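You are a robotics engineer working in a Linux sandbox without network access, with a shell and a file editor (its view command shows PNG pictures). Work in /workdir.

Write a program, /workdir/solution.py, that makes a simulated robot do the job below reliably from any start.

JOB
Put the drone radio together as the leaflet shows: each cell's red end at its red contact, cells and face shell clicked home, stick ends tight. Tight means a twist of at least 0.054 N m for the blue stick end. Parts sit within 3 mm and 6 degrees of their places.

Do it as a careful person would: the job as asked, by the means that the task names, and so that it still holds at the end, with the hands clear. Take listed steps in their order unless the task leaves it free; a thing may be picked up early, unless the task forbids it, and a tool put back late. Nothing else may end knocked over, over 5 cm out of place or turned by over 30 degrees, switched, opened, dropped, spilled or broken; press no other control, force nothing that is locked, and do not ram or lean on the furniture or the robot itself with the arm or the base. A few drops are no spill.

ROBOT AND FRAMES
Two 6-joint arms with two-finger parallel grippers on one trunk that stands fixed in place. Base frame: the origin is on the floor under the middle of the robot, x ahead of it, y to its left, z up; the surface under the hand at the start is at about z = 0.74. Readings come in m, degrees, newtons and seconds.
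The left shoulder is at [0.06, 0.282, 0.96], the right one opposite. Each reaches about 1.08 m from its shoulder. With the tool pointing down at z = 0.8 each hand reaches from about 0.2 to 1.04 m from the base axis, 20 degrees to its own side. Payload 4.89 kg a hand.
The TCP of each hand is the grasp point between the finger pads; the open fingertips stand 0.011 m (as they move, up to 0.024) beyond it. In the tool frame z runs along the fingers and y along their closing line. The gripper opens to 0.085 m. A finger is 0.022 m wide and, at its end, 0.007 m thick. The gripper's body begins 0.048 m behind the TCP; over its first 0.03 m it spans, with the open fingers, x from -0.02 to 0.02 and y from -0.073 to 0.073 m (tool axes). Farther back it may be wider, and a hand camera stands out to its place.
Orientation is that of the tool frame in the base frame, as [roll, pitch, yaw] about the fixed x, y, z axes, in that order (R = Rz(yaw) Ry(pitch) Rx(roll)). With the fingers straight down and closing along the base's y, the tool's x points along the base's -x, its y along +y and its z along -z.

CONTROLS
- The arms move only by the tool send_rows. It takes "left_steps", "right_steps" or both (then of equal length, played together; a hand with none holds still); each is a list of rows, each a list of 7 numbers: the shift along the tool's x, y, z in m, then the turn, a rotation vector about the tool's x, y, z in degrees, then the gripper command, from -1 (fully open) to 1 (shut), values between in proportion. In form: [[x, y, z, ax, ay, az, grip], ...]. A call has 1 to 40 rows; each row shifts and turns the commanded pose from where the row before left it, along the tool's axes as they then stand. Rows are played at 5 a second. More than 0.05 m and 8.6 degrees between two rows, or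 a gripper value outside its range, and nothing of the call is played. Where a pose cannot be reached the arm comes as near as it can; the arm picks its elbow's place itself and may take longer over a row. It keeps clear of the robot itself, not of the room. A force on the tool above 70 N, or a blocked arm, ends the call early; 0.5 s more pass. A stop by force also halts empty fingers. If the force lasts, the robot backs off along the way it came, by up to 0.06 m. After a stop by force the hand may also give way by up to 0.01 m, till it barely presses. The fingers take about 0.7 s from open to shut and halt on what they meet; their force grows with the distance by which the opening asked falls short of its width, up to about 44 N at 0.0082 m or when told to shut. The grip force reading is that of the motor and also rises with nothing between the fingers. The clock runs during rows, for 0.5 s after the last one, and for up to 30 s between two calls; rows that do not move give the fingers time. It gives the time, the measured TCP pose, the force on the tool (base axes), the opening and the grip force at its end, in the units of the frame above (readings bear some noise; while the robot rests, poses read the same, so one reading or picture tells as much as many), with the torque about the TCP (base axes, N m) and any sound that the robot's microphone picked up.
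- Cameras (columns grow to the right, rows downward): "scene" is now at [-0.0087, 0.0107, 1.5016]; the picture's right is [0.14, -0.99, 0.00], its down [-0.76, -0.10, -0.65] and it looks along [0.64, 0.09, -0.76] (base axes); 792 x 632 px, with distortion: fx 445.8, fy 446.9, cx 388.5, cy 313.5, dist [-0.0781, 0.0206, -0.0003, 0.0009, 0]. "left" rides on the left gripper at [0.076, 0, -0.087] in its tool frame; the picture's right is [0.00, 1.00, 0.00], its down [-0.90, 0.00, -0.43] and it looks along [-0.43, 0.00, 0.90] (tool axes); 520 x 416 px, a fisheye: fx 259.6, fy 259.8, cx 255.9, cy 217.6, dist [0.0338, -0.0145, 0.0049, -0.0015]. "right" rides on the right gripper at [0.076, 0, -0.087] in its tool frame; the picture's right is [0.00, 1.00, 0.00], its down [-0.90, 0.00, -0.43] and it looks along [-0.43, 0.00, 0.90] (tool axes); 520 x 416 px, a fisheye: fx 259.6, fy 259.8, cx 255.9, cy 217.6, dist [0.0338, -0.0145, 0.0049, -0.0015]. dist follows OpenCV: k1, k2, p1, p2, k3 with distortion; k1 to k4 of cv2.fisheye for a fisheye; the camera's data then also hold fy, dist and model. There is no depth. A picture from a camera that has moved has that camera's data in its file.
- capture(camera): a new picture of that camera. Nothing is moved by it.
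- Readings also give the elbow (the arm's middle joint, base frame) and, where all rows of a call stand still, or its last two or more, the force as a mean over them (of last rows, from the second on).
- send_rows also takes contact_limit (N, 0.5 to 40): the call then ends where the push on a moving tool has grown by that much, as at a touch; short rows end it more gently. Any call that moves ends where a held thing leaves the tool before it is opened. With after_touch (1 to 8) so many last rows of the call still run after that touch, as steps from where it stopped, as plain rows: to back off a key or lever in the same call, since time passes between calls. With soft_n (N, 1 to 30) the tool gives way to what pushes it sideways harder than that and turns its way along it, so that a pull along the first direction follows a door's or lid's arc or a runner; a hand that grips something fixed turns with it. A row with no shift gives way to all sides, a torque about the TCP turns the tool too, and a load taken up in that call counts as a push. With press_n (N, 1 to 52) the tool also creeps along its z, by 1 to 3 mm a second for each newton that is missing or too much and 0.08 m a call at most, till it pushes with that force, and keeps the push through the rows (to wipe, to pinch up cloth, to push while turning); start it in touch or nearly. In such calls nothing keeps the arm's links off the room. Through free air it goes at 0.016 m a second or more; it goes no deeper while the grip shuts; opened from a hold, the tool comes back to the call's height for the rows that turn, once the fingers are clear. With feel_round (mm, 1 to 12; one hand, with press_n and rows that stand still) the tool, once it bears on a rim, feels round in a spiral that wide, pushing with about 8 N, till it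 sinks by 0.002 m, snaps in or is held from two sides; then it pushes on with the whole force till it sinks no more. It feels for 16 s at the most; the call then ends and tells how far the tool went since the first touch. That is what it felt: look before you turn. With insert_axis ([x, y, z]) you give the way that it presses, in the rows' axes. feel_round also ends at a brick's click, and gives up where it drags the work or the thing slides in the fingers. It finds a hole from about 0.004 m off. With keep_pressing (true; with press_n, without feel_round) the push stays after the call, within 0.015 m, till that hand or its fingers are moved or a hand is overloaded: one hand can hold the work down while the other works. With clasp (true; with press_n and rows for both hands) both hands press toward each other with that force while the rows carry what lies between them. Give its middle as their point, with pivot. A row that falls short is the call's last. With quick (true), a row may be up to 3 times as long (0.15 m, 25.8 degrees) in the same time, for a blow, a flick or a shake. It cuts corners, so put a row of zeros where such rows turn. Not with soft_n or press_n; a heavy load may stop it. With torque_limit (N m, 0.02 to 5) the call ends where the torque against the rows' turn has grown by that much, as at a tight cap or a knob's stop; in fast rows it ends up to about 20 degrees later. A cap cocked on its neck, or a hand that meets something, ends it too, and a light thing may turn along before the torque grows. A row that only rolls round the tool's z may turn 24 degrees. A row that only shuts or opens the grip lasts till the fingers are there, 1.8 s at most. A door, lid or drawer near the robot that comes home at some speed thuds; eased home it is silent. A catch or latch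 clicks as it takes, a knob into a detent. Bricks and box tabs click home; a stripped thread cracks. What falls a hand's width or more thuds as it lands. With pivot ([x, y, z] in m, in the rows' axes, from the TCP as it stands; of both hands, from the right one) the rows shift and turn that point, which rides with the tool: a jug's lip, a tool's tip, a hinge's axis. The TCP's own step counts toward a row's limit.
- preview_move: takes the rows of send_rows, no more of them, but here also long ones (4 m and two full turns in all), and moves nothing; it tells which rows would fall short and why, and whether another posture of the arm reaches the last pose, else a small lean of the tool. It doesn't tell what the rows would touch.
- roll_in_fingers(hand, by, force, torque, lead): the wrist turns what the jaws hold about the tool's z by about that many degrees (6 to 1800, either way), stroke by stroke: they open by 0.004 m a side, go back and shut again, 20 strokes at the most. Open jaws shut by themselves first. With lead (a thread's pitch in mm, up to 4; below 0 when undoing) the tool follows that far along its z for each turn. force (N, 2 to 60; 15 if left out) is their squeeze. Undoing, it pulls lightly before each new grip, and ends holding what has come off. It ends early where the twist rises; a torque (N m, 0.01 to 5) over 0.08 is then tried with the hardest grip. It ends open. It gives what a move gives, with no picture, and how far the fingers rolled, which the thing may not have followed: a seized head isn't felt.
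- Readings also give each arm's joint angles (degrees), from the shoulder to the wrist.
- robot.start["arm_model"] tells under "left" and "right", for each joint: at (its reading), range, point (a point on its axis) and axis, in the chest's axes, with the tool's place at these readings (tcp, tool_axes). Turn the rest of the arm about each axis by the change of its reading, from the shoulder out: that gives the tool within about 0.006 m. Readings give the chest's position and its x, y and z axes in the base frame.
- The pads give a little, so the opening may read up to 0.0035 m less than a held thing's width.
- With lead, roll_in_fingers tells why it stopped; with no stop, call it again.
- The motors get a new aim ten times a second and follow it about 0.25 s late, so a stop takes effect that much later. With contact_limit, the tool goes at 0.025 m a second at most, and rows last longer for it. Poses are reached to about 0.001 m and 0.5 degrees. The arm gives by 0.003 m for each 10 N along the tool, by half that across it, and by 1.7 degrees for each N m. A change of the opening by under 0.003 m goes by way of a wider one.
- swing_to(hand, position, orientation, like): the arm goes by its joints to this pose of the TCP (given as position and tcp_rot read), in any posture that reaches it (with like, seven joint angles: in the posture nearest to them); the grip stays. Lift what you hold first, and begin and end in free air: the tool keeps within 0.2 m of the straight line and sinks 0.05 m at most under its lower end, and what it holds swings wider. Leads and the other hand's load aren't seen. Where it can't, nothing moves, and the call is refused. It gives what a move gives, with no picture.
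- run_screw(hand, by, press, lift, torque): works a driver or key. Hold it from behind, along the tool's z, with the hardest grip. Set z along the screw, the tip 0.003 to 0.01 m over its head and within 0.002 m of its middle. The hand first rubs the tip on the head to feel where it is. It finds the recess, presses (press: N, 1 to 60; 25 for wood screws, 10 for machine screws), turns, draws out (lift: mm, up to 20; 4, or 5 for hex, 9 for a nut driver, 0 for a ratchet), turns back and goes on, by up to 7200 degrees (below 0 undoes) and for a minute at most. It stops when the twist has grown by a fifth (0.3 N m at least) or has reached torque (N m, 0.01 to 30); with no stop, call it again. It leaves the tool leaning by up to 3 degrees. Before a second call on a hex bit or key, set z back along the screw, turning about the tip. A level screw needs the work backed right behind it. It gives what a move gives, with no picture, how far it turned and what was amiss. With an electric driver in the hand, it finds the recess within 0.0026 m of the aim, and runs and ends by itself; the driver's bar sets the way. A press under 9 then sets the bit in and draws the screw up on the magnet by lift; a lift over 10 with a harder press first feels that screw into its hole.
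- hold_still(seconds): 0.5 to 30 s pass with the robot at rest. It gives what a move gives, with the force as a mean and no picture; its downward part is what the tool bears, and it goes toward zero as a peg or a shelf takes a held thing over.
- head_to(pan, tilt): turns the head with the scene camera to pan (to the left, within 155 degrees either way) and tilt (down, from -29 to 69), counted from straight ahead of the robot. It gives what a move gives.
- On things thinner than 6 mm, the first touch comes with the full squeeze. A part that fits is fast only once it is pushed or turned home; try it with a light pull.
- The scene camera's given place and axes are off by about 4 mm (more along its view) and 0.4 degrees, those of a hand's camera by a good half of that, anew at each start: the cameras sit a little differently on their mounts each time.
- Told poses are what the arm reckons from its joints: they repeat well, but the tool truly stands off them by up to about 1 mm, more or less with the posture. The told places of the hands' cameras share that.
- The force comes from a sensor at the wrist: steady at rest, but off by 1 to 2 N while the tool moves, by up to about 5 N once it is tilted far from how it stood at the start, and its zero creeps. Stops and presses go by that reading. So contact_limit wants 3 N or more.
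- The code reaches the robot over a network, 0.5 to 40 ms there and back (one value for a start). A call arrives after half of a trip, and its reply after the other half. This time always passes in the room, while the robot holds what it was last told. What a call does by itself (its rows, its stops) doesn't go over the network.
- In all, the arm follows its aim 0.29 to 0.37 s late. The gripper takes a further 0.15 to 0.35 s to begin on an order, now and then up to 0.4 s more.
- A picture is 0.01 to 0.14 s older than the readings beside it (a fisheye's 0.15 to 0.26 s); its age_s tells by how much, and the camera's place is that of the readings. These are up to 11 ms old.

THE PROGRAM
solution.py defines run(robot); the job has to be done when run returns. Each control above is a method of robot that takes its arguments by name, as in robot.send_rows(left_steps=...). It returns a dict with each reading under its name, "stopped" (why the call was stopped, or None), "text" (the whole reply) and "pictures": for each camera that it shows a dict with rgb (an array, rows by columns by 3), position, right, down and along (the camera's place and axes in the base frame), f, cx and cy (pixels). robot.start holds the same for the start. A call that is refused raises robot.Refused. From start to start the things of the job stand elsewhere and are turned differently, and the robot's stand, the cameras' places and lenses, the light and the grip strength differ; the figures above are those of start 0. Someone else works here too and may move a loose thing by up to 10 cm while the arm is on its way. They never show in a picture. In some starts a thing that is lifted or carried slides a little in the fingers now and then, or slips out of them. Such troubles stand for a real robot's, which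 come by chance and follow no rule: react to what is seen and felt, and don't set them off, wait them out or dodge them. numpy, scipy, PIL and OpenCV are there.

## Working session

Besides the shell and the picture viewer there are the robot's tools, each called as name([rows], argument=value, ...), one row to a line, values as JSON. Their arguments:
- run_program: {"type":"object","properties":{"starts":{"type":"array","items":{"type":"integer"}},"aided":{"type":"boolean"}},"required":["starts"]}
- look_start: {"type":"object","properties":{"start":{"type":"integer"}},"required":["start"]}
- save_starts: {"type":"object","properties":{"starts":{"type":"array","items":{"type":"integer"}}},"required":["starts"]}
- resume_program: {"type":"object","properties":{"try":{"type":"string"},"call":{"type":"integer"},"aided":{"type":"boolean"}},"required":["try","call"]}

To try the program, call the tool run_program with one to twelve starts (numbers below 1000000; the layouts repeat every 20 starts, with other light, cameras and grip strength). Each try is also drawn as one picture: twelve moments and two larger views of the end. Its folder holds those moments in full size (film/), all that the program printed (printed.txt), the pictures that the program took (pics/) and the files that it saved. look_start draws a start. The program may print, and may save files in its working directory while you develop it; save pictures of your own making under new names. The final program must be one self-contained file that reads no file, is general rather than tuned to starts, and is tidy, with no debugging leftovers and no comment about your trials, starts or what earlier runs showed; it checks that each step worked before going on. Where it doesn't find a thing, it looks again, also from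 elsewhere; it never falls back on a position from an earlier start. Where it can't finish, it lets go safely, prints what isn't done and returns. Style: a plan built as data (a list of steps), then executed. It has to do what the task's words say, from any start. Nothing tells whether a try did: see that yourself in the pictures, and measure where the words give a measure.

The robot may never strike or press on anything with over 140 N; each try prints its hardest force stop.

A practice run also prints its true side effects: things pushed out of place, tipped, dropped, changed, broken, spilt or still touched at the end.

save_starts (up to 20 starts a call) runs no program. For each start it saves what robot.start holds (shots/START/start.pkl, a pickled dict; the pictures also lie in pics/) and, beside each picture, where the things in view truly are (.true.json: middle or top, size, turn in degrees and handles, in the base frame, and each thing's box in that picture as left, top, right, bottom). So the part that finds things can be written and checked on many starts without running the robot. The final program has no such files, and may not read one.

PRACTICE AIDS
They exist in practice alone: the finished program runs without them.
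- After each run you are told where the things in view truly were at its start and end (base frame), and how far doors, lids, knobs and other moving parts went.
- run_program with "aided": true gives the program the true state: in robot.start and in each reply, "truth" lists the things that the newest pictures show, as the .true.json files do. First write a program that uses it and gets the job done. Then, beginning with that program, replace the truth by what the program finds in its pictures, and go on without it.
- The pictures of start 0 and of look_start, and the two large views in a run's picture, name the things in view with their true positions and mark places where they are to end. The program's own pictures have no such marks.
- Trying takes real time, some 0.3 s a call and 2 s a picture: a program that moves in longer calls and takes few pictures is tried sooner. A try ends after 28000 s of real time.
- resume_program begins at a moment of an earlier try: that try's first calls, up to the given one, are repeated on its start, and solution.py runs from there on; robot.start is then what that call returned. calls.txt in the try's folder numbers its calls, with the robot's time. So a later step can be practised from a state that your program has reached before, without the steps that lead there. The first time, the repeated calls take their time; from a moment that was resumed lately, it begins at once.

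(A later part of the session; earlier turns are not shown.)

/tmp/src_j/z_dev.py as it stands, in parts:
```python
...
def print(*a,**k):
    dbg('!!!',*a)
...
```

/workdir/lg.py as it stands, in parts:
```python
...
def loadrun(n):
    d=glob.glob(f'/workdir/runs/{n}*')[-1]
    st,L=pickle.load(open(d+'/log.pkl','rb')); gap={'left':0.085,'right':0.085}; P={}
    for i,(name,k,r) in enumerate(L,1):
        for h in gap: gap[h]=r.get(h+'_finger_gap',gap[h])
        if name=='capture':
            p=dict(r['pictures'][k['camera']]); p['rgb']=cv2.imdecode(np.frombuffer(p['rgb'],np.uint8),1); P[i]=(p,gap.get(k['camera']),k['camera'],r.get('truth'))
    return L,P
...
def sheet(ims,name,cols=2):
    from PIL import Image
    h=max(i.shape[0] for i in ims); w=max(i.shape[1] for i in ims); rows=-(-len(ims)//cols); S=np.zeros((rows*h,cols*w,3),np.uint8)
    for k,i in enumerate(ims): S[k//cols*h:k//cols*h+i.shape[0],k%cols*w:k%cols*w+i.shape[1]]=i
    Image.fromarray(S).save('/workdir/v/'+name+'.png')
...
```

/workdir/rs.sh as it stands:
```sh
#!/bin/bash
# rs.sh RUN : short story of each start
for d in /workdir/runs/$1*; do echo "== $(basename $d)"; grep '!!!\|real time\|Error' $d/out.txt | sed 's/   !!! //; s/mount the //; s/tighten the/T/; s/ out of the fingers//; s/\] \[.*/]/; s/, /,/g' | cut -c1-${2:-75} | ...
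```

run_program(starts=[520,521,522,523,524,526,528,529,531,532,536,537], aided=true)

```text
start 520: the program ran to its end; ended at 393 s after 170 calls; force stops 0; side effects: none; picture: runs/039_start520/film.png
truly, at the start (base frame, m): radio back shell middle [0.662, 0.094, 0.751], turned -177.0 degrees; stick gimbal middle [0.682, -0.222, 0.762], turned 78.0 degrees; stick gimbal middle [0.704, -0.019, 0.762], turned -87.0 degrees; lithium cell middle [0.517, 0.072, 0.757], turned 82.0 degrees; lithium cell middle [0.596, -0.033, 0.749], turned -73.0 degrees; radio face shell middle [0.624, 0.272, 0.757], turned -5.0 degrees; blue stick end middle [0.664, -0.077, 0.749], turned -37.0 degrees; blue stick end middle [0.742, -0.082, 0.749], turned -132.0 degrees; red plug middle [0.62, -0.272, 0.746], turned 180.0 degrees; yellow plug middle [0.675, -0.33, 0.746], turned 180.0 degrees; blue plug middle [0.565, -0.317, 0.746], turned 180.0 degrees; peg block middle [0.67, -0.135, 0.747], turned -90.0 degrees; green plug middle [0.51, -0.28, 0.746], turned 180.0 degrees; purple spacer middle [0.588, 0.511, 0.763], turned -90.0 degrees; cell rest middle [0.509, 0.021, 0.749], turned -98.0 degrees; purple spacer middle [0.638, 0.511, 0.763], turned -90.0 degrees
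truly, at the end (base frame, m): radio back shell middle [0.66, 0.094, 0.751], turned -177.0 degrees; stick gimbal middle [0.709, 0.084, 0.766], turned 93.0 degrees; stick gimbal middle [0.613, 0.08, 0.766], turned -88.0 degrees; lithium cell middle [0.618, 0.133, 0.757], turned -177.0 degrees; lithium cell middle [0.698, 0.137, 0.757], turned -178.0 degrees; radio face shell middle [0.624, 0.272, 0.757], turned -5.0 degrees; blue stick end middle [0.664, -0.077, 0.749], turned -37.0 degrees; blue stick end middle [0.742, -0.082, 0.749], turned -132.0 degrees; purple spacer middle [0.588, 0.511, 0.763], turned -90.0 degrees; brass thumb nut middle [0.588, 0.559, 0.753], turned -90.0 degrees; orange motor arm middle [0.583, 0.674, 0.757], turned -90.0 degrees; purple spacer middle [0.638, 0.511, 0.763], turned -90.0 degrees; brass thumb nut middle [0.638, 0.559, 0.753], turned -90.0 degrees; green plug middle [0.51, -0.28, 0.746], turned 180.0 degrees; blue plug middle [0.565, -0.317, 0.746], turned 180.0 degrees

start 521: the program ran to its end; ended at 424 s after 175 calls; force stops 0; side effects: none; picture: runs/039_start521/film.png
truly, at the start (base frame, m): radio back shell middle [0.617, 0.103, 0.751], turned -93.0 degrees; stick gimbal middle [0.452, -0.012, 0.762], turned 36.0 degrees; stick gimbal middle [0.58, -0.025, 0.762], turned 177.0 degrees; lithium cell middle [0.419, 0.191, 0.749], turned 88.0 degrees; lithium cell middle [0.435, 0.073, 0.751], turned -170.0 degrees; radio face shell middle [0.59, 0.363, 0.757], turned 148.0 degrees; blue stick end middle [0.735, 0.158, 0.749], turned -25.0 degrees; blue stick end middle [0.689, -0.105, 0.749], turned 179.0 degrees; red plug middle [0.57, -0.222, 0.746], turned 180.0 degrees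; yellow plug middle [0.625, -0.28, 0.746], turned 180.0 degrees; purple spacer middle [0.638, 0.561, 0.763], turned -90.0 degrees; purple spacer middle [0.588, 0.561, 0.763], turned -90.0 degrees; peg block middle [0.62, -0.085, 0.747], turned -90.0 degrees; purple spacer middle [0.688, 0.561, 0.763], turned -90.0 degrees; purple spacer middle [0.538, 0.561, 0.763], turned -90.0 degrees; blue plug middle [0.515, -0.267, 0.746], turned 180.0 degrees
truly, at the end (base frame, m): radio back shell middle [0.617, 0.102, 0.751], turned -93.0 degrees; stick gimbal middle [0.627, 0.054, 0.766], turned -3.0 degrees; stick gimbal middle [0.632, 0.149, 0.766], turned 178.0 degrees; lithium cell middle [0.578, 0.144, 0.757], turned -93.0 degrees; lithium cell middle [0.574, 0.064, 0.757], turned -93.0 degrees; radio face shell middle [0.59, 0.363, 0.757], turned 148.0 degrees; blue stick end middle [0.735, 0.158, 0.749], turned -25.0 degrees; blue stick end middle [0.689, -0.105, 0.749], turned 179.0 degrees; purple spacer middle [0.538, 0.561, 0.763], turned -90.0 degrees; brass thumb nut middle [0.538, 0.609, 0.753], turned -90.0 degrees; purple spacer middle [0.588, 0.561, 0.763], turned -90.0 degrees; brass thumb nut middle [0.588, 0.609, 0.753], turned -90.0 degrees; orange motor arm middle [0.533, 0.724, 0.757], turned -90.0 degrees; purple spacer middle [0.638, 0.561, 0.763], turned -90.0 degrees; brass thumb nut middle [0.638, 0.609, 0.753], turned -90.0 degrees; peg board middle [0.638, 0.585, 0.747], turned -90.0 degrees

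start 522: the program ran to its end; ended at 1013 s after 283 calls; force stops 0; side effects: none; picture: runs/039_start522/film.png
truly, at the start (base frame, m): radio back shell middle [0.668, 0.097, 0.751], turned -104.0 degrees; stick gimbal middle [0.517, -0.169, 0.762], turned 140.0 degrees; stick gimbal middle [0.54, -0.022, 0.762], turned 74.0 degrees; lithium cell middle [0.495, 0.238, 0.751], turned 177.0 degrees; lithium cell middle [0.478, -0.013, 0.749], turned 87.0 degrees; radio face shell middle [0.631, 0.301, 0.757], turned -2.0 degrees; blue stick end middle [0.607, -0.213, 0.749], turned 62.0 degrees; blue stick end middle [0.782, -0.136, 0.749], turned 36.0 degrees; red plug middle [0.57, -0.222, 0.746], turned 180.0 degrees; yellow plug middle [0.625, -0.28, 0.746], turned 180.0 degrees; blue plug middle [0.515, -0.267, 0.746], turned 180.0 degrees; cell rest middle [0.475, 0.178, 0.749], turned -71.0 degrees; peg block middle [0.62, -0.085, 0.747], turned -90.0 degrees; green plug middle [0.46, -0.23, 0.746], turned 180.0 degrees; radio leaflet middle [0.893, 0.152, 0.873], turned -96.0 degrees; purple spacer middle [0.588, 0.561, 0.763], turned -90.0 degrees
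truly, at the end (base frame, m): radio back shell middle [0.669, 0.097, 0.751], turned -104.0 degrees; stick gimbal middle [0.517, -0.169, 0.762], turned 140.0 degrees; stick gimbal middle [0.689, 0.144, 0.772], turned 124.0 degrees; lithium cell middle [0.638, 0.146, 0.757], turned -104.0 degrees; lithium cell middle [0.619, 0.068, 0.757], turned -104.0 degrees; radio face shell middle [0.631, 0.301, 0.757], turned -2.0 degrees; blue stick end middle [0.607, -0.213, 0.749], turned 62.0 degrees; blue stick end middle [0.782, -0.136, 0.749], turned 36.0 degrees; purple spacer middle [0.538, 0.561, 0.763], turned -90.0 degrees; brass thumb nut middle [0.538, 0.609, 0.753], turned -90.0 degrees; purple spacer middle [0.588, 0.561, 0.763], turned -90.0 degrees; brass thumb nut middle [0.588, 0.609, 0.753], turned -90.0 degrees; orange motor arm middle [0.533, 0.724, 0.757], turned -90.0 degrees; purple spacer middle [0.638, 0.561, 0.763], turned -90.0 degrees; brass thumb nut middle [0.638, 0.609, 0.753], turned -90.0 degrees; peg board middle [0.638, 0.585, 0.747], turned -90.0 degrees

start 523: the program ran to its end; ended at 409 s after 170 calls; force stops 0; side effects: none; picture: runs/039_start523/film.png
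truly, at the start (base frame, m): radio back shell middle [0.701, 0.036, 0.751], turned -65.0 degrees; stick gimbal middle [0.557, -0.155, 0.762], turned -48.0 degrees; stick gimbal middle [0.863, -0.214, 0.762], turned 35.0 degrees; lithium cell middle [0.53, 0.243, 0.749], turned 16.0 degrees; lithium cell middle [0.509, -0.026, 0.751], turned -14.0 degrees; radio face shell middle [0.717, 0.283, 0.757], turned -73.0 degrees; blue stick end middle [0.669, -0.137, 0.749], turned 3.0 degrees; blue stick end middle [0.735, -0.121, 0.749], turned -105.0 degrees; green plug middle [0.51, -0.33, 0.746], turned 180.0 degrees; red plug middle [0.62, -0.322, 0.746], turned 180.0 degrees; blue plug middle [0.565, -0.367, 0.746], turned 180.0 degrees; cell rest middle [0.536, 0.019, 0.749], turned -86.0 degrees; peg block middle [0.67, -0.185, 0.747], turned -90.0 degrees; purple spacer middle [0.588, 0.461, 0.763], turned -90.0 degrees; yellow plug middle [0.675, -0.38, 0.746], turned 180.0 degrees; purple spacer middle [0.638, 0.461, 0.763], turned -90.0 degrees
truly, at the end (base frame, m): radio back shell middle [0.702, 0.036, 0.751], turned -65.0 degrees; stick gimbal middle [0.692, 0.084, 0.766], turned -65.0 degrees; stick gimbal middle [0.732, -0.003, 0.766], turned 25.0 degrees; lithium cell middle [0.647, 0.055, 0.757], turned -65.0 degrees; lithium cell middle [0.681, -0.018, 0.757], turned -65.0 degrees; radio face shell middle [0.717, 0.283, 0.757], turned -73.0 degrees; blue stick end middle [0.669, -0.137, 0.749], turned 3.0 degrees; blue stick end middle [0.735, -0.121, 0.749], turned -105.0 degrees; purple spacer middle [0.588, 0.461, 0.763], turned -90.0 degrees; brass thumb nut middle [0.588, 0.509, 0.753], turned -90.0 degrees; orange motor arm middle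 [0.583, 0.624, 0.757], turned -90.0 degrees; green plug middle [0.51, -0.33, 0.746], turned 180.0 degrees; blue plug middle [0.565, -0.367, 0.746], turned 180.0 degrees; purple spacer middle [0.638, 0.461, 0.763], turned -90.0 degrees; brass thumb nut middle [0.638, 0.509, 0.753], turned -90.0 degrees

start 524: the program ran to its end; ended at 412 s after 179 calls; force stops 0; side effects: none; picture: runs/039_start524/film.png
truly, at the start (base frame, m): radio back shell middle [0.723, 0.15, 0.751], turned -67.0 degrees; stick gimbal middle [0.588, 0.033, 0.762], turned -93.0 degrees; stick gimbal middle [0.726, -0.14, 0.762], turned 170.0 degrees; lithium cell middle [0.522, 0.398, 0.749], turned -94.0 degrees; lithium cell middle [0.512, 0.125, 0.751], turned -7.0 degrees; radio face shell middle [0.667, 0.379, 0.757], turned -118.0 degrees; blue stick end middle [0.537, -0.071, 0.749], turned -32.0 degrees; blue stick end middle [0.707, -0.01, 0.749], turned -124.0 degrees; cell rest middle [0.563, 0.171, 0.749], turned -108.0 degrees; red plug middle [0.62, -0.172, 0.746], turned 180.0 degrees; blue plug middle [0.565, -0.217, 0.746], turned 180.0 degrees; green plug middle [0.51, -0.18, 0.746], turned 180.0 degrees; yellow plug middle [0.675, -0.23, 0.746], turned 180.0 degrees; peg block middle [0.67, -0.035, 0.747], turned -90.0 degrees; purple spacer middle [0.588, 0.611, 0.763], turned -90.0 degrees
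truly, at the end (base frame, m): radio back shell middle [0.724, 0.149, 0.751], turned -67.0 degrees; stick gimbal middle [0.715, 0.198, 0.766], turned -66.0 degrees; stick gimbal middle [0.753, 0.11, 0.766], turned -156.0 degrees; lithium cell middle [0.67, 0.17, 0.757], turned -67.0 degrees; lithium cell middle [0.702, 0.096, 0.757], turned -66.0 degrees; radio face shell middle [0.667, 0.379, 0.757], turned -118.0 degrees; blue stick end middle [0.537, -0.071, 0.749], turned -32.0 degrees; blue stick end middle [0.707, -0.01, 0.749], turned -124.0 degrees; purple spacer middle [0.588, 0.611, 0.763], turned -90.0 degrees; brass thumb nut middle [0.588, 0.659, 0.753], turned -90.0 degrees; purple spacer middle [0.638, 0.611, 0.763], turned -90.0 degrees

start 526: the program ran to its end; ended at 294 s after 135 calls; force stops 0; side effects: none; picture: runs/039_start526/film.png
truly, at the start (base frame, m): radio back shell middle [0.729, 0.092, 0.751], turned 8.0 degrees; stick gimbal middle [0.547, -0.089, 0.762], turned -13.0 degrees; stick gimbal middle [0.759, -0.032, 0.762], turned -179.0 degrees; lithium cell middle [0.561, 0.2, 0.749], turned -48.0 degrees; lithium cell middle [0.548, -0.008, 0.757], turned -90.0 degrees; radio face shell middle [0.748, 0.368, 0.757], turned 76.0 degrees; blue stick end middle [0.647, -0.058, 0.749], turned -101.0 degrees; blue stick end middle [0.617, -0.136, 0.749], turned -79.0 degrees; green plug middle [0.56, -0.28, 0.746], turned 180.0 degrees; red plug middle [0.67, -0.272, 0.746], turned 180.0 degrees; blue plug middle [0.615, -0.317, 0.746], turned 180.0 degrees; peg block middle [0.72, -0.135, 0.747], turned -90.0 degrees; cell rest middle [0.547, 0.044, 0.749], turned -90.0 degrees; yellow plug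 middle [0.725, -0.33, 0.746], turned 180.0 degrees; purple spacer middle [0.638, 0.511, 0.763], turned -90.0 degrees; purple spacer middle [0.688, 0.511, 0.763], turned -90.0 degrees
truly, at the end (base frame, m): radio back shell middle [0.731, 0.092, 0.751], turned 8.0 degrees; stick gimbal middle [0.681, 0.096, 0.766], turned 8.0 degrees; stick gimbal middle [0.777, 0.11, 0.766], turned -172.0 degrees; lithium cell middle [0.697, 0.045, 0.758], turned 8.0 degrees; lithium cell middle [0.776, 0.056, 0.757], turned 8.0 degrees; radio face shell middle [0.748, 0.368, 0.757], turned 76.0 degrees; blue stick end middle [0.647, -0.058, 0.749], turned -101.0 degrees; blue stick end middle [0.617, -0.136, 0.749], turned -79.0 degrees; purple spacer middle [0.638, 0.511, 0.763], turned -90.0 degrees; brass thumb nut middle [0.638, 0.559, 0.753], turned -90.0 degrees

start 528: the program ran to its end; ended at 435 s after 173 calls; force stops 0; side effects: none; picture: runs/039_start528/film.png
truly, at the start (base frame, m): radio back shell middle [0.612, 0.104, 0.751], turned -85.0 degrees; stick gimbal middle [0.612, -0.203, 0.762], turned -30.0 degrees; stick gimbal middle [0.506, -0.195, 0.762], turned -74.0 degrees; lithium cell middle [0.455, 0.085, 0.757], turned 72.0 degrees; lithium cell middle [0.46, -0.038, 0.749], turned 79.0 degrees; radio face shell middle [0.542, 0.372, 0.757], turned -122.0 degrees; blue stick end middle [0.641, -0.055, 0.749], turned -178.0 degrees; blue stick end middle [0.584, -0.088, 0.749], turned 169.0 degrees; red plug middle [0.52, -0.272, 0.746], turned 180.0 degrees; yellow plug middle [0.575, -0.33, 0.746], turned 180.0 degrees; peg block middle [0.57, -0.135, 0.747], turned -90.0 degrees; blue plug middle [0.465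, -0.317, 0.746], turned 180.0 degrees; green plug middle [0.41, -0.28, 0.746], turned 180.0 degrees; radio leaflet middle [0.843, 0.081, 0.873], turned -102.0 degrees; cell rest middle [0.439, 0.036, 0.749], turned -108.0 degrees
truly, at the end (base frame, m): radio back shell middle [0.612, 0.104, 0.751], turned -85.0 degrees; stick gimbal middle [0.619, 0.153, 0.766], turned 96.0 degrees; stick gimbal middle [0.627, 0.057, 0.766], turned 5.0 degrees; lithium cell middle [0.574, 0.061, 0.757], turned -85.0 degrees; lithium cell middle [0.567, 0.14, 0.757], turned -85.0 degrees; radio face shell middle [0.542, 0.372, 0.757], turned -122.0 degrees; blue stick end middle [0.641, -0.055, 0.749], turned -178.0 degrees; blue stick end middle [0.584, -0.088, 0.749], turned 169.0 degrees; purple spacer middle [0.488, 0.511, 0.763], turned -90.0 degrees; brass thumb nut middle [0.488, 0.559, 0.753], turned -90.0 degrees; purple spacer middle [0.538, 0.511, 0.763], turned -90.0 degrees; brass thumb nut middle [0.538, 0.559, 0.753], turned -90.0 degrees; orange motor arm middle [0.483, 0.674, 0.757], turned -90.0 degrees; purple spacer middle [0.588, 0.511, 0.763], turned -90.0 degrees; brass thumb nut middle [0.588, 0.559, 0.753], turned -90.0 degrees; silver motor arm middle [0.548, 0.674, 0.757], turned -90.0 degrees

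start 529: the program ran to its end; ended at 396 s after 175 calls; force stops 0; side effects: none; picture: runs/039_start529/film.png
truly, at the start (base frame, m): radio back shell middle [0.617, 0.132, 0.751], turned -101.0 degrees; stick gimbal middle [0.623, -0.135, 0.762], turned -160.0 degrees; stick gimbal middle [0.721, -0.018, 0.762], turned 99.0 degrees; lithium cell middle [0.449, 0.224, 0.751], turned 41.0 degrees; lithium cell middle [0.467, 0.0, 0.749], turned -151.0 degrees; radio face shell middle [0.601, 0.396, 0.757], turned 123.0 degrees; blue stick end middle [0.629, 0.005, 0.749], turned 174.0 degrees; blue stick end middle [0.668, -0.075, 0.749], turned 21.0 degrees; yellow plug middle [0.625, -0.23, 0.746], turned -180.0 degrees; cell rest middle [0.485, 0.18, 0.749], turned -90.0 degrees; red plug middle [0.57, -0.172, 0.746], turned -180.0 degrees; blue plug middle [0.515, -0.217, 0.746], turned -180.0 degrees; wiring chart middle [0.94, -0.4, 0.923], turned -90.0 degrees; green plug middle [0.46, -0.18, 0.746], turned -180.0 degrees; peg block middle [0.62, -0.035, 0.747], turned -90.0 degrees; radio leaflet middle [0.907, 0.104, 0.873], turned -90.0 degrees
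truly, at the end (base frame, m): radio back shell middle [0.618, 0.131, 0.751], turned -101.0 degrees; stick gimbal middle [0.62, 0.081, 0.766], turned 169.0 degrees; stick gimbal middle [0.638, 0.175, 0.766], turned -11.0 degrees; lithium cell middle [0.585, 0.178, 0.757], turned -101.0 degrees; lithium cell middle [0.57, 0.099, 0.757], turned -101.0 degrees; radio face shell middle [0.601, 0.396, 0.757], turned 123.0 degrees; blue stick end middle [0.629, 0.005, 0.749], turned 174.0 degrees; blue stick end middle [0.668, -0.075, 0.749], turned 21.0 degrees; purple spacer middle [0.538, 0.611, 0.763], turned -90.0 degrees; brass thumb nut middle [0.538, 0.659, 0.753], turned -90.0 degrees; purple spacer middle [0.588, 0.611, 0.763], turned -90.0 degrees; brass thumb nut middle [0.588, 0.659, 0.753], turned -90.0 degrees; purple spacer middle [0.638, 0.611, 0.763], turned -90.0 degrees; orange motor arm middle [0.533, 0.774, 0.757], turned -90.0 degrees

start 531: the program ran to its end; ended at 517 s after 233 calls; force stops 0; side effects: none; picture: runs/039_start531/film.png
truly, at the start (base frame, m): radio back shell middle [0.722, 0.121, 0.751], turned 8.0 degrees; stick gimbal middle [0.57, -0.138, 0.762], turned -85.0 degrees; stick gimbal middle [0.694, -0.16, 0.762], turned -153.0 degrees; lithium cell middle [0.536, 0.292, 0.749], turned -71.0 degrees; lithium cell middle [0.583, 0.181, 0.749], turned 86.0 degrees; radio face shell middle [0.71, 0.364, 0.757], turned 115.0 degrees; blue stick end middle [0.723, -0.007, 0.749], turned -154.0 degrees; blue stick end middle [0.792, -0.027, 0.749], turned -88.0 degrees; blue plug middle [0.565, -0.267, 0.746], turned 180.0 degrees; green plug middle [0.51, -0.23, 0.746], turned 180.0 degrees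; red plug middle [0.62, -0.222, 0.746], turned 180.0 degrees; yellow plug middle [0.675, -0.28, 0.746], turned 180.0 degrees; purple spacer middle [0.588, 0.561, 0.763], turned -90.0 degrees; purple spacer middle [0.638, 0.561, 0.763], turned -90.0 degrees; purple spacer middle [0.688, 0.561, 0.763], turned -90.0 degrees; peg block middle [0.67, -0.085, 0.747], turned -90.0 degrees
truly, at the end (base frame, m): radio back shell middle [0.723, 0.121, 0.751], turned 8.0 degrees; stick gimbal middle [0.674, 0.125, 0.766], turned 8.0 degrees; stick gimbal middle [0.769, 0.139, 0.766], turned -172.0 degrees; lithium cell middle [0.69, 0.074, 0.758], turned 8.0 degrees; lithium cell middle [0.769, 0.086, 0.758], turned 8.0 degrees; radio face shell middle [0.71, 0.364, 0.757], turned 115.0 degrees; blue stick end middle [0.723, -0.007, 0.749], turned -154.0 degrees; blue stick end middle [0.792, -0.027, 0.749], turned -88.0 degrees; purple spacer middle [0.588, 0.561, 0.763], turned -90.0 degrees; brass thumb nut middle [0.588, 0.609, 0.753], turned -90.0 degrees; purple spacer middle [0.638, 0.561, 0.763], turned -90.0 degrees; orange motor arm middle [0.583, 0.724, 0.757], turned -90.0 degrees; brass thumb nut middle [0.638, 0.609, 0.753], turned -90.0 degrees

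start 532: the program ran to its end; ended at 375 s after 158 calls; force stops 0; side effects: none; picture: runs/039_start532/film.png
truly, at the start (base frame, m): radio back shell middle [0.688, 0.125, 0.751], turned 72.0 degrees; stick gimbal middle [0.519, -0.011, 0.762], turned 122.0 degrees; stick gimbal middle [0.771, -0.072, 0.762], turned -138.0 degrees; lithium cell middle [0.553, 0.364, 0.749], turned -139.0 degrees; lithium cell middle [0.541, 0.115, 0.757], turned -89.0 degrees; radio face shell middle [0.707, 0.434, 0.757], turned 42.0 degrees; blue stick end middle [0.587, -0.046, 0.749], turned 122.0 degrees; blue stick end middle [0.729, -0.011, 0.749], turned -78.0 degrees; yellow plug middle [0.675, -0.23, 0.746], turned 180.0 degrees; cell rest middle [0.539, 0.167, 0.749], turned -89.0 degrees; blue plug middle [0.565, -0.217, 0.746], turned 180.0 degrees; red plug middle [0.62, -0.172, 0.746], turned 180.0 degrees; green plug middle [0.51, -0.18, 0.746], turned 180.0 degrees; peg block middle [0.67, -0.035, 0.747], turned -90.0 degrees; purple spacer middle [0.588, 0.611, 0.763], turned -90.0 degrees; purple spacer middle [0.638, 0.611, 0.763], turned -90.0 degrees
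truly, at the end (base frame, m): radio back shell middle [0.689, 0.127, 0.751], turned 72.0 degrees; stick gimbal middle [0.693, 0.176, 0.766], turned 72.0 degrees; stick gimbal middle [0.664, 0.084, 0.766], turned 163.0 degrees; lithium cell middle [0.717, 0.076, 0.758], turned 72.0 degrees; lithium cell middle [0.741, 0.152, 0.757], turned 72.0 degrees; radio face shell middle [0.707, 0.434, 0.757], turned 42.0 degrees; blue stick end middle [0.587, -0.046, 0.749], turned 122.0 degrees; blue stick end middle [0.729, -0.011, 0.749], turned -78.0 degrees; purple spacer middle [0.588, 0.611, 0.763], turned -90.0 degrees; brass thumb nut middle [0.588, 0.659, 0.753], turned -90.0 degrees; purple spacer middle [0.638, 0.611, 0.763], turned -90.0 degrees

start 536: the program ran to its end; ended at 435 s after 214 calls; force stops 0; side effects: none; picture: runs/039_start536/film.png
truly, at the start (base frame, m): radio back shell middle [0.674, 0.152, 0.751], turned 104.0 degrees; stick gimbal middle [0.464, -0.047, 0.762], turned -87.0 degrees; stick gimbal middle [0.65, -0.004, 0.762], turned -152.0 degrees; lithium cell middle [0.464, 0.16, 0.752], turned -180.0 degrees; lithium cell middle [0.55, -0.003, 0.749], turned -73.0 degrees; radio face shell middle [0.642, 0.399, 0.757], turned -65.0 degrees; blue stick end middle [0.689, -0.181, 0.749], turned 162.0 degrees; blue stick end middle [0.727, -0.048, 0.749], turned -63.0 degrees; cell rest middle [0.482, 0.11, 0.749], turned -91.0 degrees; red plug middle [0.57, -0.222, 0.746], turned 180.0 degrees; green plug middle [0.46, -0.23, 0.746], turned 180.0 degrees; peg block middle [0.62, -0.085, 0.747], turned -90.0 degrees; blue plug middle [0.515, -0.267, 0.746], turned 180.0 degrees; yellow plug middle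 [0.625, -0.28, 0.746], turned 180.0 degrees; radio leaflet middle [0.894, 0.182, 0.873], turned -89.0 degrees; purple spacer middle [0.588, 0.561, 0.763], turned -90.0 degrees
truly, at the end (base frame, m): radio back shell middle [0.675, 0.153, 0.751], turned 104.0 degrees; stick gimbal middle [0.675, 0.104, 0.766], turned -76.0 degrees; stick gimbal middle [0.652, 0.197, 0.766], turned -165.0 degrees; lithium cell middle [0.705, 0.202, 0.758], turned 104.0 degrees; lithium cell middle [0.725, 0.125, 0.757], turned 104.0 degrees; radio face shell middle [0.642, 0.399, 0.757], turned -65.0 degrees; blue stick end middle [0.689, -0.181, 0.749], turned 162.0 degrees; blue stick end middle [0.727, -0.048, 0.749], turned -63.0 degrees; purple spacer middle [0.538, 0.561, 0.763], turned -90.0 degrees; brass thumb nut middle [0.538, 0.609, 0.753], turned -90.0 degrees; purple spacer middle [0.588, 0.561, 0.763], turned -90.0 degrees; brass thumb nut middle [0.588, 0.609, 0.753], turned -90.0 degrees; orange motor arm middle [0.533, 0.724, 0.757], turned -90.0 degrees; purple spacer middle [0.638, 0.561, 0.763], turned -90.0 degrees; brass thumb nut middle [0.638, 0.609, 0.753], turned -90.0 degrees; peg board middle [0.638, 0.585, 0.747], turned -90.0 degrees

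start 537: the program ran to its end; ended at 664 s after 244 calls; force stops 0; side effects: none; picture: runs/039_start537/film.png
truly, at the start (base frame, m): radio back shell middle [0.63, 0.142, 0.751], turned -135.0 degrees; stick gimbal middle [0.746, -0.109, 0.762], turned 50.0 degrees; stick gimbal middle [0.526, -0.14, 0.762], turned 113.0 degrees; lithium cell middle [0.46, 0.281, 0.749], turned -129.0 degrees; lithium cell middle [0.472, 0.059, 0.757], turned -85.0 degrees; radio face shell middle [0.615, 0.34, 0.757], turned 4.0 degrees; blue stick end middle [0.607, -0.006, 0.749], turned 125.0 degrees; blue stick end middle [0.703, -0.018, 0.749], turned 143.0 degrees; red plug middle [0.57, -0.222, 0.746], turned 180.0 degrees; peg block middle [0.62, -0.085, 0.747], turned -90.0 degrees; yellow plug middle [0.625, -0.28, 0.746], turned 180.0 degrees; blue plug middle [0.515, -0.267, 0.746], turned 180.0 degrees; purple spacer middle [0.588, 0.561, 0.763], turned -90.0 degrees; purple spacer middle [0.638, 0.561, 0.763], turned -90.0 degrees; green plug middle [0.46, -0.23, 0.746], turned 180.0 degrees; purple spacer middle [0.538, 0.561, 0.763], turned -90.0 degrees
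truly, at the end (base frame, m): radio back shell middle [0.629, 0.14, 0.751], turned -135.0 degrees; stick gimbal middle [0.671, 0.165, 0.766], turned -135.0 degrees; stick gimbal middle [0.604, 0.098, 0.766], turned -136.0 degrees; lithium cell middle [0.628, 0.197, 0.757], turned -135.0 degrees; lithium cell middle [0.572, 0.141, 0.757], turned -135.0 degrees; radio face shell middle [0.615, 0.34, 0.757], turned 4.0 degrees; blue stick end middle [0.607, -0.006, 0.749], turned 125.0 degrees; blue stick end middle [0.703, -0.018, 0.749], turned 143.0 degrees; purple spacer middle [0.538, 0.561, 0.763], turned -90.0 degrees; brass thumb nut middle [0.538, 0.609, 0.753], turned -90.0 degrees; purple spacer middle [0.588, 0.561, 0.763], turned -90.0 degrees; brass thumb nut middle [0.588, 0.609, 0.753], turned -90.0 degrees; orange motor arm middle [0.533, 0.724, 0.757], turned -90.0 degrees; purple spacer middle [0.638, 0.561, 0.763], turned -90.0 degrees; brass thumb nut middle [0.638, 0.609, 0.753], turned -90.0 degrees; peg board middle [0.638, 0.585, 0.747], turned -90.0 degrees
```

```bash
cd /workdir; ./rs.sh 039 900 | sed 's/\[[^]]*\] \[[^]]*\]|/|/g; s/The radio is together.|real.*//'; grep -A75 'DROP' runs/039_start522/out.txt | grep -v '^#.*move\|capture\|fit rate\|open<' | cut -c1-220 | sed 's/shell\[[^]]*\]y[-0-9]*t[0-9.]* //g; s/m cell\[[^]]*\]y[-0-9]*t[0-9.]* //g; s/ck end\[[^]]*\]y[-0-9]*t[0-9.]*//g' | uniq
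```

```text
== 039_start520
DROP right gimbal [18.  1.] 0 [631.4,81.5,805.2]|right gimbal: the gimbal slipped|DROP left gimbal [7. 8.] 0 [715.8,91.8,804.0]|left gimbal: the gimbal slipped|
== 039_start521
DROP left gimbal [-7. -2.] 27 [624.1,146.6,804.5]|left gimbal: the gimbal slipped|left gimbal: the fingers missed the gimbal|DROP right gimbal [ 8. -5.] 0 [635.3,48.6,806.1]|right gimbal: the gimbal slipped|
== 039_start522
DROP left gimbal [-5. 19.] 44 [685.8,159.3,806.3]|left gimbal: the gimbal slipped|left gimbal: the fingers met something|18 left gimbal: the gimbal has been moved|Not done: right gimbal,mount the left gimbal|real time 1721 cpu 624|
== 039_start523
DROP left gimbal [4. 7.] 20 [694.6,91.9,805.6]|left gimbal: the gimbal slipped|DROP right gimbal [10. 10.] 0 [741.5,6.4,806.1]|right gimbal: the gimbal slipped|
== 039_start524
left cell: the fingers missed the cell|DROP left gimbal [ -5. -11.] 13 [711.4,185.2,805.2]|left gimbal: the gimbal slipped|DROP right gimbal [-4. -5.] 15 [749.5,103.6,804.8]|right gimbal: the gimbal slipped|
== 039_start526
DROP right gimbal [ 6. -9.] 0 [782.1,101.8,805.0]|right gimbal: the gimbal slipped|DROP left gimbal [-2. 21.] 0 [679.2,117.6,805.5]|left gimbal: the gimbal slipped|
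== 039_start528
DROP left gimbal [3. 1.] 40 [623.0,153.6,804.6]|left gimbal: the gimbal slipped|left gimbal: the fingers met something|DROP right gimbal [13. 36.] 0 [641.5,94.3,803.0]|right gimbal: the gimbal slipped|
== 039_start529
DROP left gimbal [-12. -22.] -24 [626.4,153.3,805.0]|left gimbal: the gimbal slipped|left gimbal: the fingers missed the gimbal|DROP right gimbal [-63. -40.] 0 [557.1,41.1,805.3]|right gimbal: the gimbal slipped|
== 039_start531
2 right cell: the cell slipped|right cell: the fingers missed the cell|DROP right gimbal [-7.  0.] 0 [762.1,139.6,806.8]|right gimbal: the gimbal slipped|DROP left gimbal [26.  2.] 39 [700.1,127.0,804.5]|left gimbal: the gimbal slipped|left gimbal: the fingers met something|left gimbal: the gimbal slipped|
== 039_start532
DROP right gimbal [-7. -1.] 2 [685.8,174.9,804.5]|right gimbal: the gimbal slipped|DROP left gimbal [ 1. 20.] 0 [663.1,102.8,805.5]|left gimbal: the gimbal slipped|
== 039_start536
right cell: the fingers met something|right cell: the cell has to be taken afresh|2 right gimbal: the gimbal slipped|left gimbal: the gimbal slipped|
== 039_start537
DROP left gimbal [-24.  17.] 0 [650.1,184.6,805.8]|left gimbal: the gimbal slipped|2 left gimbal: the gimbal has to be taken afresh|2 left gimbal: the gimbal slipped|DROP right gimbal [-6. 15.] 2 [597.3,114.9,804.8]|right gimbal: the gimbal slipped|
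   !!! DROP left gimbal [-5. 19.] 44 [685.8, 159.3, 806.3] [120.3, 0.2, -0.1]
#83 t184 _bring2<mount<carry_out [3] l p[686.0,159.4,838.5] r[180.0,0.0,-149.7] F[-0.11,-0.57,-0.43] Tz0.0 g50.2/0 
#84 t186 _bring2<mount<carry_out [5] l p[686.0,159.4,838.4] r[180.0,0.0,-149.7] F[-0.01,-0.59,-0.24] Tz0.0 g0.0/27 
   !!! mount the left gimbal: the gimbal slipped out of the fingers
   T  gimbal[517,-169,762]y140t0 gimbal[689,144,772]y124t20   
   fit measure_radio back 2 [658.3, 100.3, 740.0] [-103.9, -0.0, -0.0] d [0.2, 0.2, -0.0] 0.1deg q0.76
   >>> left gimbal 0.87 [-7.6 -8.   7.2] 19.4
   T  gimbal[517,-169,762]y140t0 gimbal[689,144,772]y124t20   
   sight gimbal 2  0.26 [696, 141, 763]  ; 0.01 [783, 103, 763]  ; 0.01 [792, 188, 763] 
   sight gimbal 2 fallen 0.14 [809, 67, 772] [0.41, 0.91, -0.07] ; 0.06 [673, 141, 759] [0.95, -0.27, -0.17] ; 0.06 [773, 81, 774] [0.81, 0.58, 0.04]
   grasp [687.1, 143.1, 781.7] [-163.1, 3.9, -167.5] h-17 [40. 54.  6.]
   T  gimbal[517,-169,762]y140t0 gimbal[689,144,772]y124t20   
#100 t237 feel<pick<mount [12,4] l p[687.0,141.5,791.5] r[166.8,0.1,162.6] F[0.7,0.5,0.6] Tz0.0 g54.3/0 stopped in row 10 (left hand): TOUCH
   !!! mount the left gimbal: the fingers met something
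   T  gimbal[517,-169,762]y140t0 gimbal[689,144,772]y124t21   
   fit measure_radio back 2 [658.2, 100.2, 740.0] [-103.9, -0.0, -0.0] d [-0.0, -0.1, -0.0] 0.0deg q0.76
   >>> left gimbal 0.87 [-7.8 -7.9  6.8] 20.0
   T  gimbal[517,-169,762]y140t0 gimbal[689,144,772]y124t21   
   sight gimbal 2  0.24 [696, 141, 763]  ; 0.01 [782, 103, 763]  ; 0.01 [792, 193, 763] 
   sight gimbal 2 fallen 0.11 [785, 69, 777] [-0.01, 1.0, 0.08] ; 0.06 [674, 142, 763] [0.96, -0.27, 0.0] ; 0.04 [688, 109, 762] [0.06, 0.55, -0.83]
   grasp [689.6, 143.1, 782.7] [-120.2, -7.9, -167.2] h-59 [40. 54.  6.]
   T  gimbal[517,-169,762]y140t0 gimbal[689,144,772]y124t21   
   !!! mount the left gimbal: the gimbal has been moved
```

```bash
cd /workdir && grep -A62 'met something' runs/039_start522/out.txt | head -64 | cut -c1-200 | grep -v '   T '; python - <<'E'
from lg import *
L,P=loadrun('039_start522')
ids=[i for i in sorted(P) if i>84][:12]; print(ids)
sheet([P[i][0]['rgb'] for i in (ids[1],ids[3],ids[4],ids[8],ids[9],ids[7])],'a',3)
E
```

```text
   !!! mount the left gimbal: the fingers met something
#101 t239 move<let_go<free_hands [7] l p[684.1,134.3,845.0] r[166.8,0.1,162.6] F[-0.02,0.16,-0.41] Tz-0.03 g54.0/0 
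#102 t240 open<let_go<free_hands [1] l p[684.1,134.3,845.0] r[166.8,0.1,162.6] F[0.22,0.23,-0.74] Tz-0.03 g85.1/0 
#103 t243 move<travel<go [10] l p[655.8,175.9,844.9] r[179.8,-0.1,179.9] F[0.05,-0.32,-0.29] Tz-0.01 g85.1/0 
#104 capture left look<look_from<look_twice
#105 t244 move<travel<go [6] l p[690.7,141.9,844.9] r[-179.7,-0.1,179.9] F[-0.01,-0.45,-0.17] Tz-0.02 g85.1/0 
#106 capture left look<look_from<look_twice
   fit measure_radio back 2 [658.2, 100.2, 740.0] [-103.9, -0.0, -0.0] d [-0.0, -0.1, -0.0] 0.0deg q0.76
   fit rate gimbal 2 [685.3, 151.0, 751.3] [-105.5, 10.3, 17.3] d [-5.8, 9.5, 6.8] 20.0deg q0.96
   >>> left gimbal 0.87 [-7.8 -7.9  6.8] 20.0
#107 t248 move<travel<go [8] l p[654.9,179.3,844.6] r[179.9,0.0,179.8] F[-0.21,0.03,-0.45] Tz-0.02 g85.1/0 
#108 capture left look<look_from<look_twice
#109 t249 move<travel<go [6] l p[689.4,145.0,845.4] r[-179.8,-0.1,-179.6] F[0.09,-0.11,-0.19] Tz0.0 g85.1/0 
#110 capture left look<look_from<look_twice
   sight gimbal 2  0.24 [696, 141, 763]  ; 0.01 [782, 103, 763]  ; 0.01 [792, 193, 763] 
   sight gimbal 2 fallen 0.11 [785, 69, 777] [-0.01, 1.0, 0.08] ; 0.06 [674, 142, 763] [0.96, -0.27, 0.0] ; 0.04 [688, 109, 762] [0.06, 0.55, -0.83]
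   fit rate gimbal 2 [684.5, 151.3, 752.5] [-105.6, 10.7, 17.8] d [-0.8, 0.3, 1.2] 0.7deg q0.99
   fit rate gimbal 2 [684.5, 151.3, 752.5] [-105.6, 10.7, 17.8] d [1.1, 0.3, -1.0] 0.7deg q0.99
   fit rate gimbal 2 [710.5, 150.9, 772.6] [-0.923, -0.384, -0.008] d [3.3, -4.8, -2.4] 11.5deg q0.27
   fit rate gimbal 2 [702.8, 143.1, 796.4] [-0.476, 0.019, -0.879] d [0.6, -1.2, 4.0] 13.7deg q0.35
   fit rate gimbal 2 [699.2, 151.0, 794.3] [-0.283, -0.353, -0.892] d [1.3, -3.7, 1.8] 28.2deg q0.33
   fit rate gimbal 2 [705.0, 145.0, 791.3] [-0.469, -0.072, -0.88] d [-4.6, 0.6, 6.1] 17.6deg q0.47
   fit rate gimbal 2 [722.9, 163.4, 761.8] [-0.604, -0.796, -0.035] d [9.4, -0.7, 4.9] 7.5deg q0.93
   fit rate gimbal 2 [684.8, 151.5, 752.6] [-89.4, 10.2, 18.2] d [-7.5, -2.5, 0.1] 12.2deg q0.98
   fit rate gimbal 2 [701.3, 138.4, 758.4] [132.4, -16.2, -14.0] d [0.7, 4.8, 0.5] 4.3deg q0.17
   grasp [689.6, 143.1, 782.7] [-120.2, -7.9, -167.2] h-59 [40. 54.  6.]
#111 t283 move<travel<go [16] l p[698.9,129.3,845.0] r[-179.9,-14.9,120.9] F[-0.16,0.01,-0.5] Tz-0.02 g85.1/0 
#112 capture left look<look_from<pick
   fit rate gimbal 1 [684.5, 151.3, 752.5] [-60.6, 10.7, 17.8] d [0.0, 0.0, 0.0] 0.0deg q0.00
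   !!! mount the left gimbal: the gimbal has been moved
#113 t287 move<travel<go [14] l p[655.9,176.2,844.9] r[-179.8,-0.3,179.7] F[-0.14,-0.42,-0.31] Tz-0.01 g85.1/0 
#114 capture left look<look_from<look_twice
#115 t289 move<travel<go [7] l p[690.5,141.4,845.0] r[179.7,0.2,-179.8] F[0.09,-0.14,-0.31] Tz0.0 g85.1/0 
#116 capture left look<look_from<look_twice
   fit measure_radio back 2 [658.4, 100.1, 740.0] [-103.9, -0.0, -0.0] d [0.2, -0.0, -0.0] 0.0deg q0.77
   fit rate gimbal 2 [685.1, 150.9, 751.8] [-105.4, 10.5, 17.0] d [-6.2, 9.4, 7.3] 19.9deg q0.97
   >>> left gimbal 0.86 [-7.7 -8.2  7.3] 19.9
#117 t292 move<travel<go [8] l p[654.6,180.1,844.8] r[-179.8,0.2,179.7] F[-0.36,-0.02,-0.37] Tz0.0 g85.1/0 
#118 capture left look<look_from<look_twice
#119 t294 move<travel<go [6] l p[689.2,144.0,844.9] r[-179.8,-0.3,-179.8] F[-0.11,-0.28,-0.19] Tz0.0 g85.1/0 
#120 capture left look<look_from<look_twice
   sight gimbal 2  0.20 [696, 141, 763]  ; 0.01 [783, 103, 763]  ; 0.01 [792, 190, 763] 
   sight gimbal 2 fallen 0.12 [800, 172, 760] [-0.86, 0.51, -0.05] ; 0.01 [725, 106, 756] [0.49, 0.32, -0.81] ; 0.00 [772, 191, 752] [1.0, 0.04, -0.06]
   fit rate gimbal 2 [685.3, 151.2, 751.6] [-105.6, 10.4, 17.7] d [0.2, 0.3, -0.2] 0.7deg q0.99
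   fit rate gimbal 2 [685.3, 151.2, 751.6] [-105.6, 10.4, 17.7] d [2.0, 0.3, -1.9] 0.7deg q0.99
   fit rate gimbal 2 [702.0, 151.3, 777.3] [-0.906, -0.369, 0.207] d [-5.1, -4.4, 2.3] 14.3deg q0.40
   fit rate gimbal 2 [685.2, 151.2, 751.6] [-47.7, 10.6, 17.6] d [4.6, 0.0, -2.7] 6.8deg q0.99
   fit rate gimbal 2 [700.7, 148.1, 794.7] [-23.8, -19.6, 166.5] d [2.9, -6.6, 2.3] 27.9deg q0.41
   fit rate gimbal 2 [704.8, 144.4, 791.2] [-0.489, -0.062, -0.87] d [-3.8, -4.0, 4.2] 12.6deg q0.38
   fit rate gimbal 2 [713.3, 164.1, 756.8] [-0.5, -0.866, 0.0] d [0.0, 0.0, 0.0] 0.0deg q0.00
   fit rate gimbal 2 [703.9, 141.2, 735.5] [137.4, -9.4, 1.7] d [2.5, 9.7, -20.6] 21.0deg q0.46
   fit rate gimbal 2 [685.3, 151.2, 751.6] [-105.6, 10.4, 17.7] d [-0.8, 0.3, -0.1] 0.7deg q0.99
   grasp [690.3, 143.0, 781.8] [-120.3, -7.7, -167.1] h-59 [40. 54.  6.]
#121 t327 move<travel<go [16] l p[699.0,128.4,844.5] r[179.8,-15.1,121.2] F[-0.1,0.16,-0.65] Tz-0.03 g85.1/0 
[89, 91, 93, 95, 97, 104, 106, 108, 110, 112, 114, 116]
```

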